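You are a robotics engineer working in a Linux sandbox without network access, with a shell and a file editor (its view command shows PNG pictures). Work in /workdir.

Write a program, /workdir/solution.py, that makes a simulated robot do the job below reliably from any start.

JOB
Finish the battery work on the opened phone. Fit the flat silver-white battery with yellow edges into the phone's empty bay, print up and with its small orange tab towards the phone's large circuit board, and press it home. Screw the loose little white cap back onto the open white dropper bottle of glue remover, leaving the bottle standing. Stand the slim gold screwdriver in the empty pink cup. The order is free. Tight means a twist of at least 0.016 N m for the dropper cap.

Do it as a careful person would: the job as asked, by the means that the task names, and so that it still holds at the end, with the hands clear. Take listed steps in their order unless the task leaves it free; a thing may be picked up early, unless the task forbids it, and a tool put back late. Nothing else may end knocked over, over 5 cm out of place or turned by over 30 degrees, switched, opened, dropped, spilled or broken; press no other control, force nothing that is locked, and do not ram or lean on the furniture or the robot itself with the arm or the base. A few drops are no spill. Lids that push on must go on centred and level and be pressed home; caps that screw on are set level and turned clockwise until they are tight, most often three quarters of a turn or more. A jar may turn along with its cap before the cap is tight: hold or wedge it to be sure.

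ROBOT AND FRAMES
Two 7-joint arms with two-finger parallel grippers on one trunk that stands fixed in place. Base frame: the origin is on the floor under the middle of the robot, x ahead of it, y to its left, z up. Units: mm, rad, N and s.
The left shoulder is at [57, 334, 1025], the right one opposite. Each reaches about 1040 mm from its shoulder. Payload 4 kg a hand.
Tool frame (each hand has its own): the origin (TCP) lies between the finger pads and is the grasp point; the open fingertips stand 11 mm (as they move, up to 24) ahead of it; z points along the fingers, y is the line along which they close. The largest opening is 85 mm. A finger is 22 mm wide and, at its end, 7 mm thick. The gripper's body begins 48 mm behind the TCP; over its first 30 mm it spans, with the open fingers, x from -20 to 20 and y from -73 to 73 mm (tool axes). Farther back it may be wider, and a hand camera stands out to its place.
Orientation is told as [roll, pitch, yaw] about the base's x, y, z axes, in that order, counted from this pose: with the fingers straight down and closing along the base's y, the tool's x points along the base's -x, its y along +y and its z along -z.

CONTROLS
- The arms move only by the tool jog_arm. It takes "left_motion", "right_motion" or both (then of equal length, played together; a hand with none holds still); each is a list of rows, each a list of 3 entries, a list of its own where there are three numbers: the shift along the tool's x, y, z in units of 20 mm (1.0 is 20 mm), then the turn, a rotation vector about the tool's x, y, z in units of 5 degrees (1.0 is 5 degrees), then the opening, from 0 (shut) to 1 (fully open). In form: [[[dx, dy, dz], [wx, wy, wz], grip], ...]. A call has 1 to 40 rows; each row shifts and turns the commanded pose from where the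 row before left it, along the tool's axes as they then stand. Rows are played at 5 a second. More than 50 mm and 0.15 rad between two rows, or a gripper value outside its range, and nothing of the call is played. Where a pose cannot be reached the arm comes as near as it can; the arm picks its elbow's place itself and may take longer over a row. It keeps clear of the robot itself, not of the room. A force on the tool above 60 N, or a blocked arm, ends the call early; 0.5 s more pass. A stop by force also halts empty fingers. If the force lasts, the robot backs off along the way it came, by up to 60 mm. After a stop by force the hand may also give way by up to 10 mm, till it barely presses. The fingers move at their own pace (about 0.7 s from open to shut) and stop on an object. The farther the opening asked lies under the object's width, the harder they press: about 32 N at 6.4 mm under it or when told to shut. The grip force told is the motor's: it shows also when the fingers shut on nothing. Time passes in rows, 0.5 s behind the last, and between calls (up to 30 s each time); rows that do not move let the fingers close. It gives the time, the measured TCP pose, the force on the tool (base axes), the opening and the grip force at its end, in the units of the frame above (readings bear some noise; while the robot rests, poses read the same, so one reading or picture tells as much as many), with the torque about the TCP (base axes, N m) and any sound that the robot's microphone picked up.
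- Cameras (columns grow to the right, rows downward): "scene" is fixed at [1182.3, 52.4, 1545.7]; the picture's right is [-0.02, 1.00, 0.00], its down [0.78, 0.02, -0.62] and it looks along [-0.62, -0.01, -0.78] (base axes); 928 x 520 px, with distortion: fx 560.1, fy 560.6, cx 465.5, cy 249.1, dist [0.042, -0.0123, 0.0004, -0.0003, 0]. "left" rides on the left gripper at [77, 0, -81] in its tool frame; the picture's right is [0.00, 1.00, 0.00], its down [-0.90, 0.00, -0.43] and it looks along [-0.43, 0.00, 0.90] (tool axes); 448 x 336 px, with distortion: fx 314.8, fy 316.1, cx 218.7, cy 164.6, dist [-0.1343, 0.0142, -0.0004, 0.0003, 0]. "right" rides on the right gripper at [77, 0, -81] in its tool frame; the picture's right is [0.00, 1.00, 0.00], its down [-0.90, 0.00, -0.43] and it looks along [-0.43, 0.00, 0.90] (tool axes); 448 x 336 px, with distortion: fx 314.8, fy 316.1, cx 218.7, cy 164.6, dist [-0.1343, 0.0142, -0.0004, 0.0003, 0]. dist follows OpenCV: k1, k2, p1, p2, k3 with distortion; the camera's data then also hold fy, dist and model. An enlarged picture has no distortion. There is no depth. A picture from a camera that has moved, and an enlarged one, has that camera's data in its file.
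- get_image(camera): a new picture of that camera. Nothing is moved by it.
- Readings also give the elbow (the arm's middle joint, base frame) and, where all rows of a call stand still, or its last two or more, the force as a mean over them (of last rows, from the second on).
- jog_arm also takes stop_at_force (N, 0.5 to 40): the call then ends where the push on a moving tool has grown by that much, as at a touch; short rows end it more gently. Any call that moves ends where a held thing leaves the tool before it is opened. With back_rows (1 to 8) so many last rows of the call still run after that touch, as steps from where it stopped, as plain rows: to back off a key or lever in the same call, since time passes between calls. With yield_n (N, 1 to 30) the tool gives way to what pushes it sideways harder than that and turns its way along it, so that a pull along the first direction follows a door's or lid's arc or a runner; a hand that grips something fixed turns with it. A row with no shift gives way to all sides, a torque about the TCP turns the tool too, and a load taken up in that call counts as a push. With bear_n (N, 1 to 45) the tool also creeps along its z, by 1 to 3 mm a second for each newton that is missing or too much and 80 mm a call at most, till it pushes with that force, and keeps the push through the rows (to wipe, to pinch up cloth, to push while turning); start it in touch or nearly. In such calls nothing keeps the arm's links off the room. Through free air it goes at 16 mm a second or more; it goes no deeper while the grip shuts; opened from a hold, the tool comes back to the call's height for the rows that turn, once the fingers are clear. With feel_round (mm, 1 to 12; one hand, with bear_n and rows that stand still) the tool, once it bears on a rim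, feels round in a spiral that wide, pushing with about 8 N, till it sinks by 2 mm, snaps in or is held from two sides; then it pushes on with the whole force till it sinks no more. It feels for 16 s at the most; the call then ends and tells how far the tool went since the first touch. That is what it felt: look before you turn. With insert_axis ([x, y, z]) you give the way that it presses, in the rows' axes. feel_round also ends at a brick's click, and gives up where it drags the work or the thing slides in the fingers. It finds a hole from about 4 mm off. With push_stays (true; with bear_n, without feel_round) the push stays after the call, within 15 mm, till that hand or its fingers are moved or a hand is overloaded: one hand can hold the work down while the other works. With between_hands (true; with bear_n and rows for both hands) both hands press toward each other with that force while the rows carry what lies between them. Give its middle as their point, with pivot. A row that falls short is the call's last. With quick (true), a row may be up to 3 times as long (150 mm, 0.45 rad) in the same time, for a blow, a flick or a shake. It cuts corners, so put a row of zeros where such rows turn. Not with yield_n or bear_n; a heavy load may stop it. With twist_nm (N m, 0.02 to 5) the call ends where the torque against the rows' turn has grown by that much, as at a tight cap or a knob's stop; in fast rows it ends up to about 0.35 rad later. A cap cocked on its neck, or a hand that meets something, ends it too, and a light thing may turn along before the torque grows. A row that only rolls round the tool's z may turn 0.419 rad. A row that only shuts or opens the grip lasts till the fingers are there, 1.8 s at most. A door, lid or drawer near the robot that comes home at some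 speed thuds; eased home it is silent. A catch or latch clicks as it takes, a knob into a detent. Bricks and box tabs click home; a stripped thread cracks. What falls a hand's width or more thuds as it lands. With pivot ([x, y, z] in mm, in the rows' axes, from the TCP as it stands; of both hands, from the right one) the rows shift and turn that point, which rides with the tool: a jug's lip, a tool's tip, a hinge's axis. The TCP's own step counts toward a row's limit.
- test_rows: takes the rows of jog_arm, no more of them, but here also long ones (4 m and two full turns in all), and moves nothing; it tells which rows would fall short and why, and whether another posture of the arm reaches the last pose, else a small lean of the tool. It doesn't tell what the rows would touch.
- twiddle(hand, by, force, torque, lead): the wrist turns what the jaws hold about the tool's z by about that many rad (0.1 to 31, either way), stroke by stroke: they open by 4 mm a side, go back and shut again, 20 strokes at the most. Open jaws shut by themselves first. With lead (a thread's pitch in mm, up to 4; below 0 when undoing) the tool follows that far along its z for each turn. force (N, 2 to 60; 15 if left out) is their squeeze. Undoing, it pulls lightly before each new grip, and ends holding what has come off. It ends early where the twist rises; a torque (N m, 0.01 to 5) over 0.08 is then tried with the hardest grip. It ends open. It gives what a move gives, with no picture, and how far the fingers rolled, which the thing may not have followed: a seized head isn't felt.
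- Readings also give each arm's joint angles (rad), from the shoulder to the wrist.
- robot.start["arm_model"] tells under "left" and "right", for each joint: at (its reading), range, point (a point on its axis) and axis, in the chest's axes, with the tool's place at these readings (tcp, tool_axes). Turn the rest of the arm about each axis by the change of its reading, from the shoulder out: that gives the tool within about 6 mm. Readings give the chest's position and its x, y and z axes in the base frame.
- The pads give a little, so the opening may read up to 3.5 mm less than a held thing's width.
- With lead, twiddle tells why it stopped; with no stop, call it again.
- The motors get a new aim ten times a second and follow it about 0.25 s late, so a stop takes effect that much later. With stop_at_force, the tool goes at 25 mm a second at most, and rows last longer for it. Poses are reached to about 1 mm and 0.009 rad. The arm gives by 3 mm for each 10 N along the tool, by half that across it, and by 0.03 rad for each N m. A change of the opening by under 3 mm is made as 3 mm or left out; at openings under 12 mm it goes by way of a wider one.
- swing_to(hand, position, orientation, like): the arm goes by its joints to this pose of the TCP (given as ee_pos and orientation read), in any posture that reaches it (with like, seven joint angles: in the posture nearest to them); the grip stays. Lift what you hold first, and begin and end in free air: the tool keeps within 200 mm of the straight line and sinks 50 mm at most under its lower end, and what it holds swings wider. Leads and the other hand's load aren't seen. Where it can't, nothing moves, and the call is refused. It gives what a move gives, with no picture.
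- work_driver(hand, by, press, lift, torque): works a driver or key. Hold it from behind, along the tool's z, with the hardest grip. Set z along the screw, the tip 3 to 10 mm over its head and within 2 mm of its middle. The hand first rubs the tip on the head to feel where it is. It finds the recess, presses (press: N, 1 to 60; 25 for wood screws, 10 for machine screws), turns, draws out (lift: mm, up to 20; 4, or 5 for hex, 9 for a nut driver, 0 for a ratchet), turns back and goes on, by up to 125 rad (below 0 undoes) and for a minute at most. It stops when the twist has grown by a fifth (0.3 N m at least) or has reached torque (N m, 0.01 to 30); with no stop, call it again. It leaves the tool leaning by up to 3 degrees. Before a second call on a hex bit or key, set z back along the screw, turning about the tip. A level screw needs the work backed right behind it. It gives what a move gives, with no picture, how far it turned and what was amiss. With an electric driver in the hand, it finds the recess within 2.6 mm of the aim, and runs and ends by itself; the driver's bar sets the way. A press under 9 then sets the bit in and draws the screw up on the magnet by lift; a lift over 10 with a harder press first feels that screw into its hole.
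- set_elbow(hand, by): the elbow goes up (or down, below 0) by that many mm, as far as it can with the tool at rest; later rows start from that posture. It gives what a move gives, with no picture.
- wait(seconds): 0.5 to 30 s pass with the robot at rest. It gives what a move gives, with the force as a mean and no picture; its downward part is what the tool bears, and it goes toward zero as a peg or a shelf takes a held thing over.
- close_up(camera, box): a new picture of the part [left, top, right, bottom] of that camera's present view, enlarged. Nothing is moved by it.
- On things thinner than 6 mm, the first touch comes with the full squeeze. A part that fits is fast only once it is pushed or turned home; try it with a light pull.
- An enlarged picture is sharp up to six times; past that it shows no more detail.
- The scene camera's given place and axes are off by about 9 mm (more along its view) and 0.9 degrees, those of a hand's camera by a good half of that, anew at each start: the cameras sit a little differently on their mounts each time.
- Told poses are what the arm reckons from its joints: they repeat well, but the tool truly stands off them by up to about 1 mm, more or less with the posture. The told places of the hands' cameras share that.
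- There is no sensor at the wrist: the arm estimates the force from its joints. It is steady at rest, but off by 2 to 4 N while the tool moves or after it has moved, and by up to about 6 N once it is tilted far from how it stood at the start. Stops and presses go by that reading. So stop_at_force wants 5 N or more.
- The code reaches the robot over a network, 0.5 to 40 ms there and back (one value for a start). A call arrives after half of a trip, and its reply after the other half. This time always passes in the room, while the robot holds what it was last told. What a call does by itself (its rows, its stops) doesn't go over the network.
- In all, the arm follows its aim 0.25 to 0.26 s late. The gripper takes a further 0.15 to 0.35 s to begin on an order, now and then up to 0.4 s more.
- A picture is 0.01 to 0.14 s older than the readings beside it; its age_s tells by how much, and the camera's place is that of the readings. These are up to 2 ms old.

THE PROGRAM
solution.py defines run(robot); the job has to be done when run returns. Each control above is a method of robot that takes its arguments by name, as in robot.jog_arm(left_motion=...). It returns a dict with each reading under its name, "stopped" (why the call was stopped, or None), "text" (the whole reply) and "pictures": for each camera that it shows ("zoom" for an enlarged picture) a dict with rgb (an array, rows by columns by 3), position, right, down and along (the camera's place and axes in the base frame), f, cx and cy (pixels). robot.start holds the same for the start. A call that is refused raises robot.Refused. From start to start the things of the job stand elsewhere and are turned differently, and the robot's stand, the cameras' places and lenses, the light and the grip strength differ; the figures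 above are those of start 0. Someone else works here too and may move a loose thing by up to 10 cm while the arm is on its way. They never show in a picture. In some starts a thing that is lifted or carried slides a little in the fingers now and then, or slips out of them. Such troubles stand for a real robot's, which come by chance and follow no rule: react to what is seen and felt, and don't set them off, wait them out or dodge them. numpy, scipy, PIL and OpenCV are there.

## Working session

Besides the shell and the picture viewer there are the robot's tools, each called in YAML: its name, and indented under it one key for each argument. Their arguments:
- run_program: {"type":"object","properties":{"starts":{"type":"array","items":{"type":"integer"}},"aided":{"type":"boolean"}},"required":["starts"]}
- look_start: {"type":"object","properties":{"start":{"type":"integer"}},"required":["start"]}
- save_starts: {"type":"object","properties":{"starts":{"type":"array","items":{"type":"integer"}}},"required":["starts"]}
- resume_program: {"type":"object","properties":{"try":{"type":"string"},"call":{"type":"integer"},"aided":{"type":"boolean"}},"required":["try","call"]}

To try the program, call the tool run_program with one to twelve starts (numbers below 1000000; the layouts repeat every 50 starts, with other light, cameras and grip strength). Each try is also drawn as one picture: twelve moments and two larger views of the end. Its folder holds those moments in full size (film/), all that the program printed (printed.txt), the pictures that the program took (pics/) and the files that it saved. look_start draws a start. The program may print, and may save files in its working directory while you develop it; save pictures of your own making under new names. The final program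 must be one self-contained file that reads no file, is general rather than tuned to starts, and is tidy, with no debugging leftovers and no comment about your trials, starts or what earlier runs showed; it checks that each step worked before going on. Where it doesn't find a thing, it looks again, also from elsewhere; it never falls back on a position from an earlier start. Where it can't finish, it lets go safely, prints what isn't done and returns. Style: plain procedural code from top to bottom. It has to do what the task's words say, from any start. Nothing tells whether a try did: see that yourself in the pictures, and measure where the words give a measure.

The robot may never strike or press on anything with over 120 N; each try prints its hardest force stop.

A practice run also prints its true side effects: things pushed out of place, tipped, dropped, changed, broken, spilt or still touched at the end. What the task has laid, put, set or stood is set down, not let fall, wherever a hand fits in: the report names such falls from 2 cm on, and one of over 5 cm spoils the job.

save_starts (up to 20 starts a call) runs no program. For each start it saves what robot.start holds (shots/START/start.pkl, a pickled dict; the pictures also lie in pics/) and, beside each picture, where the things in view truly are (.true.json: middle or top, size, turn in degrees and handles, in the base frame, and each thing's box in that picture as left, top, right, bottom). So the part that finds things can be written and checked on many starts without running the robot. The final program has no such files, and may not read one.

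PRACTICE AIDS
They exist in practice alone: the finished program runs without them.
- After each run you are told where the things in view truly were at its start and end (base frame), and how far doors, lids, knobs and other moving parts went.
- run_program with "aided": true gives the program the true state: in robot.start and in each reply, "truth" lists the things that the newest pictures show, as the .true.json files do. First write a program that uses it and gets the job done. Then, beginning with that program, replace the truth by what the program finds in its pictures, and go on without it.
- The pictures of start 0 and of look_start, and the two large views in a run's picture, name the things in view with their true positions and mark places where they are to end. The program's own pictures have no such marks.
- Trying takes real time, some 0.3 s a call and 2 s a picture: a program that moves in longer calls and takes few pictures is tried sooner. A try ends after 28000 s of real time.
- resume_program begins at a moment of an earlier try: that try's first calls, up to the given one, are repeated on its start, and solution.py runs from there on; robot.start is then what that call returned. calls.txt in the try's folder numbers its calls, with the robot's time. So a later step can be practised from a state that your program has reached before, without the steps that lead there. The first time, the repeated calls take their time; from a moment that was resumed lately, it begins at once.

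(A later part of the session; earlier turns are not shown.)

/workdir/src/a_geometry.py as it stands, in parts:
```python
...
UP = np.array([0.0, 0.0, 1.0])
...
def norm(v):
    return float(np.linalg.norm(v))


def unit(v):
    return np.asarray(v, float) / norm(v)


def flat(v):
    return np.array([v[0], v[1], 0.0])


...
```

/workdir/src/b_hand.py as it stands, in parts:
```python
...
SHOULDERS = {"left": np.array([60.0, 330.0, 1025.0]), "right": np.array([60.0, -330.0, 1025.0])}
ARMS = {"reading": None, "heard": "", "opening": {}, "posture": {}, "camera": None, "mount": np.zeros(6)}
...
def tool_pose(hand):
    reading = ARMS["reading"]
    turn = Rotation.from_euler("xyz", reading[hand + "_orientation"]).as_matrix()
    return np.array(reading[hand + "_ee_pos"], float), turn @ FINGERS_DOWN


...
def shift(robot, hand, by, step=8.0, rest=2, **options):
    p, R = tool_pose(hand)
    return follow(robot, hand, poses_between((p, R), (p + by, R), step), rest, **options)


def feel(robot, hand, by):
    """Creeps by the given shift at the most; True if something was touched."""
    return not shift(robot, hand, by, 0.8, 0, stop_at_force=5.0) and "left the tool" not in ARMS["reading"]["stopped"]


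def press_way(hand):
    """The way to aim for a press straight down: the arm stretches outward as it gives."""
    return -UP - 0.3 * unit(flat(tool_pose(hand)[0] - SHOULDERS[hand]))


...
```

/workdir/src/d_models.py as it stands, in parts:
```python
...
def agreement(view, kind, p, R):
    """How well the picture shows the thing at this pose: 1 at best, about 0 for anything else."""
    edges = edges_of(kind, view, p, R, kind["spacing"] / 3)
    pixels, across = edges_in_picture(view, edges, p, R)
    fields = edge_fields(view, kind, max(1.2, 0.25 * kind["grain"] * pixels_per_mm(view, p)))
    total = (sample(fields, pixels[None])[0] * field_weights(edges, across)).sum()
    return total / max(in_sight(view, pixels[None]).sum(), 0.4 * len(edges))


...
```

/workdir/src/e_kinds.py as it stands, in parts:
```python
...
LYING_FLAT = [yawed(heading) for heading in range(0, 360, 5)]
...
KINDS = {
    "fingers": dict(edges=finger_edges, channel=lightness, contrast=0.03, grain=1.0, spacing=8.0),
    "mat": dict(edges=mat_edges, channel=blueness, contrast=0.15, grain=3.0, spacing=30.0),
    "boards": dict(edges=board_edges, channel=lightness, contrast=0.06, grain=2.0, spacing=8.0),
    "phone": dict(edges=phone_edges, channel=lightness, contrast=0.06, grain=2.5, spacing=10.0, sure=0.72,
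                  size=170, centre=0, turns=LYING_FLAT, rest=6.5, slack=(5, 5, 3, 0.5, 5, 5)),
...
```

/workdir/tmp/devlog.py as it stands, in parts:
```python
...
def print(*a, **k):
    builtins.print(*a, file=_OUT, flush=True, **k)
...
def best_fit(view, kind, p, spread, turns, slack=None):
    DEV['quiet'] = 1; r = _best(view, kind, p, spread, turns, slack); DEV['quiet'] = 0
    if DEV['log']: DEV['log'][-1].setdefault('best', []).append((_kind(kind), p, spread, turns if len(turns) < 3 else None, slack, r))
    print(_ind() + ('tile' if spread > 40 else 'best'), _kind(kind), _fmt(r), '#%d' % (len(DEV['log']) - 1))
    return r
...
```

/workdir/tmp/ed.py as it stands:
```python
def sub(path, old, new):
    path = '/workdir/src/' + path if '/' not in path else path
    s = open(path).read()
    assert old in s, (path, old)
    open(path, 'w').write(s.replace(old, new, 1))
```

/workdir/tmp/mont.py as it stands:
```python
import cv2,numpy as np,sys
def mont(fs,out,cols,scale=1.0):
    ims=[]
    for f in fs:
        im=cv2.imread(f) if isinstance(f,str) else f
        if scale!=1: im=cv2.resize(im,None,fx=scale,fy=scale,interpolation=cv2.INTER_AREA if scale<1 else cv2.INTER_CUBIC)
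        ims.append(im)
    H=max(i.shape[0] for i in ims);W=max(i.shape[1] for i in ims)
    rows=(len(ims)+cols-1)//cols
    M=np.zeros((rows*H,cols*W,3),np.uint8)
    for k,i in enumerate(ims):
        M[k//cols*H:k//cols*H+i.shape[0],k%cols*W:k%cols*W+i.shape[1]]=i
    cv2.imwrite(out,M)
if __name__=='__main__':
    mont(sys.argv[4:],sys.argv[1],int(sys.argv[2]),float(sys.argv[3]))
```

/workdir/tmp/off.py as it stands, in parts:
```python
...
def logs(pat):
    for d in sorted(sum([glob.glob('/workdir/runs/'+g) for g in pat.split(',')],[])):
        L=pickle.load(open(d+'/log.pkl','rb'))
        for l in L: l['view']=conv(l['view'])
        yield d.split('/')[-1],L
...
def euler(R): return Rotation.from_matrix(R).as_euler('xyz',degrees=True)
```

```bash
cd /workdir; cp -r src tmp/src_ctx4; cd tmp; cat > p1.py <<'E'
from ed import sub
# ---- hand
sub('b_hand.py','''def feel(robot, hand, by):
    """Creeps by the given shift at the most; True if something was touched."""
    return not shift(robot, hand, by, 0.8, 0, stop_at_force=5.0) and "left the tool" not in ARMS["reading"]["stopped"]
''','''def feel(robot, hand, way, gap):
    """Creeps along a way until the tool touches; gives how far beyond the expected gap that is (below 0: sooner)."""
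    goal, beyond = tool_pose(hand)[0] + gap * way, -gap
    for _ in range(2):
        shift(robot, hand, (10 - beyond) * way, 0.8, 0, stop_at_force=5.0)
        beyond = (tool_pose(hand)[0] - goal) @ way
        if beyond > -2.0:
            break
    return beyond
''')
sub('b_hand.py','''def press_way(hand):
    """The way to aim for a press straight down: the arm stretches outward as it gives."""
    return -UP - 0.3 * unit(flat(tool_pose(hand)[0] - SHOULDERS[hand]))
''','''def press_way(hand, inward):
    """The way to aim for a press straight down: a little inward, because the arm stretches as it gives."""
    return -UP - inward * unit(flat(tool_pose(hand)[0] - SHOULDERS[hand]))
''')
# ---- models
sub('d_models.py','''    """How well the picture shows the thing at this pose: 1 at best, about 0 for anything else."""
''','''    """How well the picture shows the thing at this pose: 1 at best, about 0 for anything else.

    Edges out of sight count against it, unless the kind allows for that share of them to be hidden.
    """
''')
sub('d_models.py','0.4 * len(edges))','(1 - kind.get("hidden", 0.0)) * len(edges))')
sub('e_kinds.py','''contrast=0.15, grain=3.0, spacing=30.0),''','''contrast=0.15, grain=3.0, spacing=30.0, hidden=0.6),''')
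sub('e_kinds.py','''    "boards": dict(edges=board_edges, channel=lightness, contrast=0.06, grain=2.0, spacing=8.0),
''','')
E
python p1.py; cat > c2.py <<'E'
from off import *
for name,L in logs('019_*,02[12]*'):
    for i,l in enumerate(L):
        for b in l.get('best',[]):
            if b[0]=='battery' and 'battery' in l['seen']:
                n,p,spread,turns,slack,r=b
                q,Q,s=best_fit(l['view'],KINDS[n],p,spread,turns or LYING_FLAT,slack)
                tr=np.array(l['seen']['battery']['centre'])
                print(name,i,int(spread),'old',(r[0]-tr).round(1),euler(r[1]).round(0),'%.2f'%r[2],'| new',(q-tr).round(1),euler(Q).round(0),'%.2f'%s, 'aim',(p-tr).round(0))
E
python c2.py | sed -E 's/ +/ /g'
```

```text
022_start1 35 126 old [ -82.9 -264.5 5.4] [ -0. 3. -174.] 0.46 | new [ -82.9 -264.5 5.4] [ -0. 3. -174.] 0.32 aim [ 38. -204. 1.]
022_start1 36 126 old [-6.2 0.2 3.2] [-1. -2. -0.] 0.60 | new [-6.2 0.2 3.2] [-1. -2. -0.] 0.60 aim [ 32. -24. 1.]
022_start1 37 126 old [87.1 39.9 -4.8] [ 4. 13. 92.] 0.36 | new [87.1 39.9 -4.8] [ 4. 13. 92.] 0.36 aim [ 27. 156. -2.]
022_start1 38 126 old [ -84.9 -232.1 2.7] [ 1. 2. 180.] 0.12 | new [ -84.9 -232.1 2.7] [ 1. 2. 180.] 0.12 aim [ 38. -204. 1.]
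022_start1 39 126 old [-6.4 0.3 3.4] [ 0. -2. 0.] 0.62 | new [-6.4 0.3 3.4] [ 0. -2. 0.] 0.62 aim [ 32. -24. 1.]
022_start1 40 24 old [-6.6 -0.2 0.9] [-1. 0. -0.] 0.96 | new [-6.6 -0.2 0.9] [-1. 0. -0.] 0.96 aim [-6. 0. 1.]
022_start1 41 24 old [-6.3 -1.2 0.3] [-0. -0. -0.] 0.97 | new [-6.3 -1.2 0.3] [-0. -0. -0.] 0.97 aim [-6. 0. 1.]
022_start1 43 5 old [-6.8 -0.1 1.3] [-0. 2. -0.] 0.98 | new [-6.8 -0.1 1.3] [-0. 2. -0.] 0.98 aim [-7. -0. 1.]
022_start1 44 126 old [-6.4 2. 3.8] [ -4. -1. 178.] 0.65 | new [-6.4 2. 3.8] [ -4. -1. 178.] 0.65 aim [-7. 9. 1.]
022_start1 45 24 old [-6.7 0.1 0.8] [-2. -0. -3.] 0.96 | new [-6.7 0.1 0.8] [-2. -0. -3.] 0.96 aim [-6. 2. 1.]
022_start1 46 24 old [-6.5 -0.3 0.5] [-0. -0. -2.] 0.97 | new [-6.5 -0.3 0.5] [-0. -0. -2.] 0.97 aim [-6. 2. 1.]
022_start1 48 5 old [-6.6 0.5 1.4] [ 0. 2. -2.] 0.97 | new [-6.6 0.5 1.4] [ 0. 2. -2.] 0.97 aim [-7. 0. 1.]
022_start1 49 126 old [-5.7 1.3 -1.8] [-0. -1. -9.] 0.58 | new [-5.7 1.3 -1.8] [-0. -1. -9.] 0.58 aim [ -3. -16. 0.]
022_start1 50 126 old [-87.1 13. -2.6] [ 4. 8. 172.] 0.97 | new [-87.1 13. -2.6] [ 4. 8. 172.] 0.44 aim [ 17. -104. -11.]
022_start1 51 24 old [-82.9 13.5 -9.4] [ 1. 6. 170.] 0.44 | new [-82.9 13.5 -9.4] [ 1. 6. 170.] 0.44 aim [-87. 13. -14.]
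022_start1 52 24 old [-83.8 11.7 -14.6] [ 2. -18. -8.] 0.44 | new [-83.8 11.7 -14.6] [ 2. -18. -8.] 0.44 aim [-87. 13. -14.]
022_start1 53 126 old [-86.4 12.4 -8.9] [ -1. 8. 172.] 0.62 | new [-5.1 -0.6 -4.3] [-1. -2. -9.] 0.56 aim [ 11. 76. -11.]
022_start1 54 24 old [-83.9 12.3 -14.8] [ 3. -18. -8.] 0.44 | new [-83.9 12.3 -14.8] [ 3. -18. -8.] 0.44 aim [-86. 12. -14.]
022_start1 55 24 old [-84. 11.5 -14.8] [ 3. -18. -8.] 0.44 | new [-84. 11.5 -14.8] [ 3. -18. -8.] 0.44 aim [-86. 12. -14.]
022_start1 56 126 old [ 65.2 140.8 -16. ] [ 4. 14. 92.] 0.36 | new [ 65.2 140.8 -16. ] [ 4. 14. 92.] 0.36 aim [ 6. 256. -14.]
022_start1 57 126 old [-5.5 0. -2.1] [-1. -2. -9.] 0.55 | new [-5.5 0. -2.1] [-1. -2. -9.] 0.55 aim [ -3. -16. 0.]
022_start1 58 126 old [-85.9 12.6 -7.7] [ -2. 7. 172.] 0.98 | new [-6.3 1.2 0.5] [ 1. -6. -8.] 0.79 aim [ 17. -104. -11.]
022_start1 59 24 old [-83.4 13.3 -8.8] [ 1. 6. 170.] 0.44 | new [-83.4 13.3 -8.8] [ 1. 6. 170.] 0.44 aim [-86. 13. -14.]
022_start1 60 24 old [-83.7 11.6 -15. ] [ 2. -18. -8.] 0.44 | new [-83.7 11.6 -15. ] [ 2. -18. -8.] 0.44 aim [-86. 13. -14.]
022_start1 61 126 old [-8.7 2.1 1.8] [ 1. -4. -8.] 0.45 | new [-8.7 2.1 1.8] [ 1. -4. -8.] 0.45 aim [ 11. 76. -11.]
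022_start1 62 126 old [ 16.1 361.3 -7.8] [ -7. 0. -92.] 0.28 | new [ 69.1 137.9 -18.9] [ 3. 12. 91.] 0.26 aim [ 6. 256. -14.]
022_start1 63 126 old [-6. 1.5 0.1] [ 2. -1. -8.] 0.49 | new [-6. 1.5 0.1] [ 2. -1. -8.] 0.49 aim [ -3. -16. 0.]
022_start1 64 126 old [-4.1 2.1 -0.5] [-0. -6. -9.] 0.58 | new [-4.1 2.1 -0.5] [-0. -6. -9.] 0.58 aim [ 17. -104. -11.]
022_start1 65 126 old [ 73. -14.2 2.3] [ -1. 1. -15.] 0.32 | new [ 73. -14.2 2.3] [ -1. 1. -15.] 0.32 aim [ 11. 76. -11.]
022_start1 66 126 old [ 63.8 139.9 -13.9] [ 3. 10. 93.] 0.39 | new [ 63.8 139.9 -13.9] [ 3. 10. 93.] 0.39 aim [ 6. 256. -14.]
022_start2 35 126 old [ -86. -249.5 12.9] [ 12. 10. -180.] 0.39 | new [ -3.7 -231. 1.7] [ 9. -1. 1.] 0.24 aim [ 38. -204. 1.]
022_start2 36 126 old [-5.5 0.6 4. ] [-2. -2. -0.] 0.59 | new [-5.5 0.6 4. ] [-2. -2. -0.] 0.59 aim [ 33. -24. 1.]
022_start2 37 126 old [87.6 40.3 -5. ] [ 5. 14. 91.] 0.36 | new [87.6 40.3 -5. ] [ 5. 14. 91.] 0.36 aim [ 28. 155. -2.]
022_start2 38 126 old [ -2.1 -231.8 2.4] [ 0. -7. 5.] 0.29 | new [ -2.1 -231.8 2.4] [ 0. -7. 5.] 0.29 aim [ 38. -204. 1.]
022_start2 39 126 old [-5.8 0.9 3.7] [ 0. -2. 0.] 0.63 | new [-5.8 0.9 3.7] [ 0. -2. 0.] 0.63 aim [ 33. -24. 1.]
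022_start2 40 24 old [-5.9 -0.2 0.7] [-1. -0. -0.] 0.96 | new [-5.9 -0.2 0.7] [-1. -0. -0.] 0.96 aim [-6. 1. 1.]
022_start2 41 24 old [-6.2 -0.9 -0. ] [-0. -0. -0.] 0.97 | new [-6.2 -0.9 -0. ] [-0. -0. -0.] 0.97 aim [-6. 1. 1.]
022_start2 43 5 old [-6.3 -0.7 2.4] [-0. 1. -0.] 0.97 | new [-6.3 -0.7 2.4] [-0. 1. -0.] 0.97 aim [-6. -0. 1.]
022_start2 44 8 old [-6. -0.7 1.9] [ 0. -1. -9.] 0.93 | new [-6. -0.7 1.9] [ 0. -1. -9.] 0.51 aim [-7. 0. 2.]
022_start2 45 126 old [-14.4 2.9 20.9] [ -0. 7. -11.] 0.51 | new [-14.4 2.9 20.9] [ -0. 7. -11.] 0.51 aim [-6. 3. 4.]
022_start2 46 126 old [ 71.7 -14.1 4.4] [ -5. 3. -11.] 0.42 | new [ 71.7 -14.1 4.4] [ -5. 3. -11.] 0.42 aim [ 13. -82. -8.]
022_start2 47 126 old [-6.4 0.1 0.8] [ -2. -0. -12.] 0.51 | new [-6.4 0.1 0.8] [ -2. -0. -12.] 0.51 aim [ 8. 98. -8.]
022_start2 48 126 old [ 61.7 162.4 -13.3] [ 5. 16. 91.] 0.37 | new [ 61.7 162.4 -13.3] [ 5. 16. 91.] 0.37 aim [ 3. 277. -11.]
022_start2 49 126 old [-7.7 1.3 3.5] [ -2. 1. -13.] 0.52 | new [-7.7 1.3 3.5] [ -2. 1. -13.] 0.52 aim [-6. 3. 4.]
022_start2 50 126 old [-5.1 0.1 -3.2] [ -1. -3. -11.] 0.71 | new [-5.1 0.1 -3.2] [ -1. -3. -11.] 0.71 aim [ 13. -82. -8.]
022_start2 51 24 old [-5.7 0.3 0.1] [ 1. -4. -11.] 0.95 | new [-5.7 0.3 0.1] [ 1. -4. -11.] 0.95 aim [-5. 0. 4.]
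022_start2 52 24 old [-6.5 -0. -0.3] [ 1. -4. -11.] 0.96 | new [-6.5 -0. -0.3] [ 1. -4. -11.] 0.96 aim [-5. 0. 4.]
```

```bash
cd /workdir/tmp; cat > c3.py <<'E'
from off import *
import collections
S=collections.defaultdict(list)
for name,L in logs('019_*,02[0-2]*'):
    for i,l in enumerate(L):
        for b in l.get('best',[]):
            n,p,spread,turns,slack,r=b
            if n in l['seen'] and n in('battery','driver','cup','bottle','cap','phone') and 'locate' in l['tag']:
                tr=np.array(l['seen'][n]['centre'])
                for c in ([1,0.6] if n=='battery' else [1]):
                    q,Q,s=best_fit(l['view'],dict(KINDS[n],contrast=c*KINDS[n]['contrast']),p,spread,turns or KINDS[n]['turns'],slack)
                    true=norm(flat(q-tr))<(16 if n in('battery','phone') else 6)
                    S[n,c,'tile' if spread>40 else 'close',true].append(s)
for k in sorted(S): print(k,len(S[k]),np.sort(S[k])[[0,len(S[k])//4,len(S[k])//2,-2 if len(S[k])>1 else -1,-1]])
E
python c3.py
```

```text
('battery', 0.6, 'close', False) 6 [0.43 0.44 0.45 0.45 0.45]
('battery', 0.6, 'close', True) 8 [0.96 0.97 0.97 0.97 0.98]
('battery', 0.6, 'tile', False) 13 [0.16 0.27 0.34 0.38 0.44]
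('battery', 0.6, 'tile', True) 16 [0.48 0.53 0.58 0.72 0.81]
('battery', 1, 'close', False) 6 [0.44 0.44 0.44 0.44 0.44]
('battery', 1, 'close', True) 8 [0.95 0.96 0.96 0.97 0.97]
('battery', 1, 'tile', False) 13 [0.12 0.29 0.36 0.42 0.44]
('battery', 1, 'tile', True) 16 [0.45 0.52 0.58 0.71 0.79]
('bottle', 1, 'close', False) 22 [0.06 0.15 0.22 0.36 0.38]
('bottle', 1, 'close', True) 8 [0.55 0.56 0.58 0.62 0.63]
('bottle', 1, 'tile', False) 55 [0.15 0.24 0.28 0.44 0.44]
('bottle', 1, 'tile', True) 4 [0.26 0.51 0.58 0.58 0.59]
('cap', 1, 'close', False) 2 [0.17 0.17 0.36 0.17 0.36]
('cap', 1, 'close', True) 8 [0.58 0.65 0.7  0.72 0.72]
('cap', 1, 'tile', False) 2 [0.39 0.39 0.47 0.39 0.47]
('cap', 1, 'tile', True) 4 [0.54 0.55 0.62 0.62 0.63]
('cup', 1, 'close', True) 18 [0.92 0.93 0.94 0.96 0.96]
('cup', 1, 'tile', False) 2 [0.28 0.28 0.31 0.28 0.31]
('cup', 1, 'tile', True) 9 [0.72 0.72 0.74 0.76 0.79]
('driver', 1, 'close', True) 14 [0.94 0.94 0.95 0.95 0.95]
('driver', 1, 'tile', True) 7 [0.95 0.95 0.96 0.96 0.96]
('phone', 1, 'close', True) 4 [0.92 0.94 0.94 0.94 0.94]
('phone', 1, 'tile', False) 2 [0.49 0.49 0.49 0.49 0.49]
('phone', 1, 'tile', True) 2 [0.88 0.88 0.89 0.88 0.89]
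```

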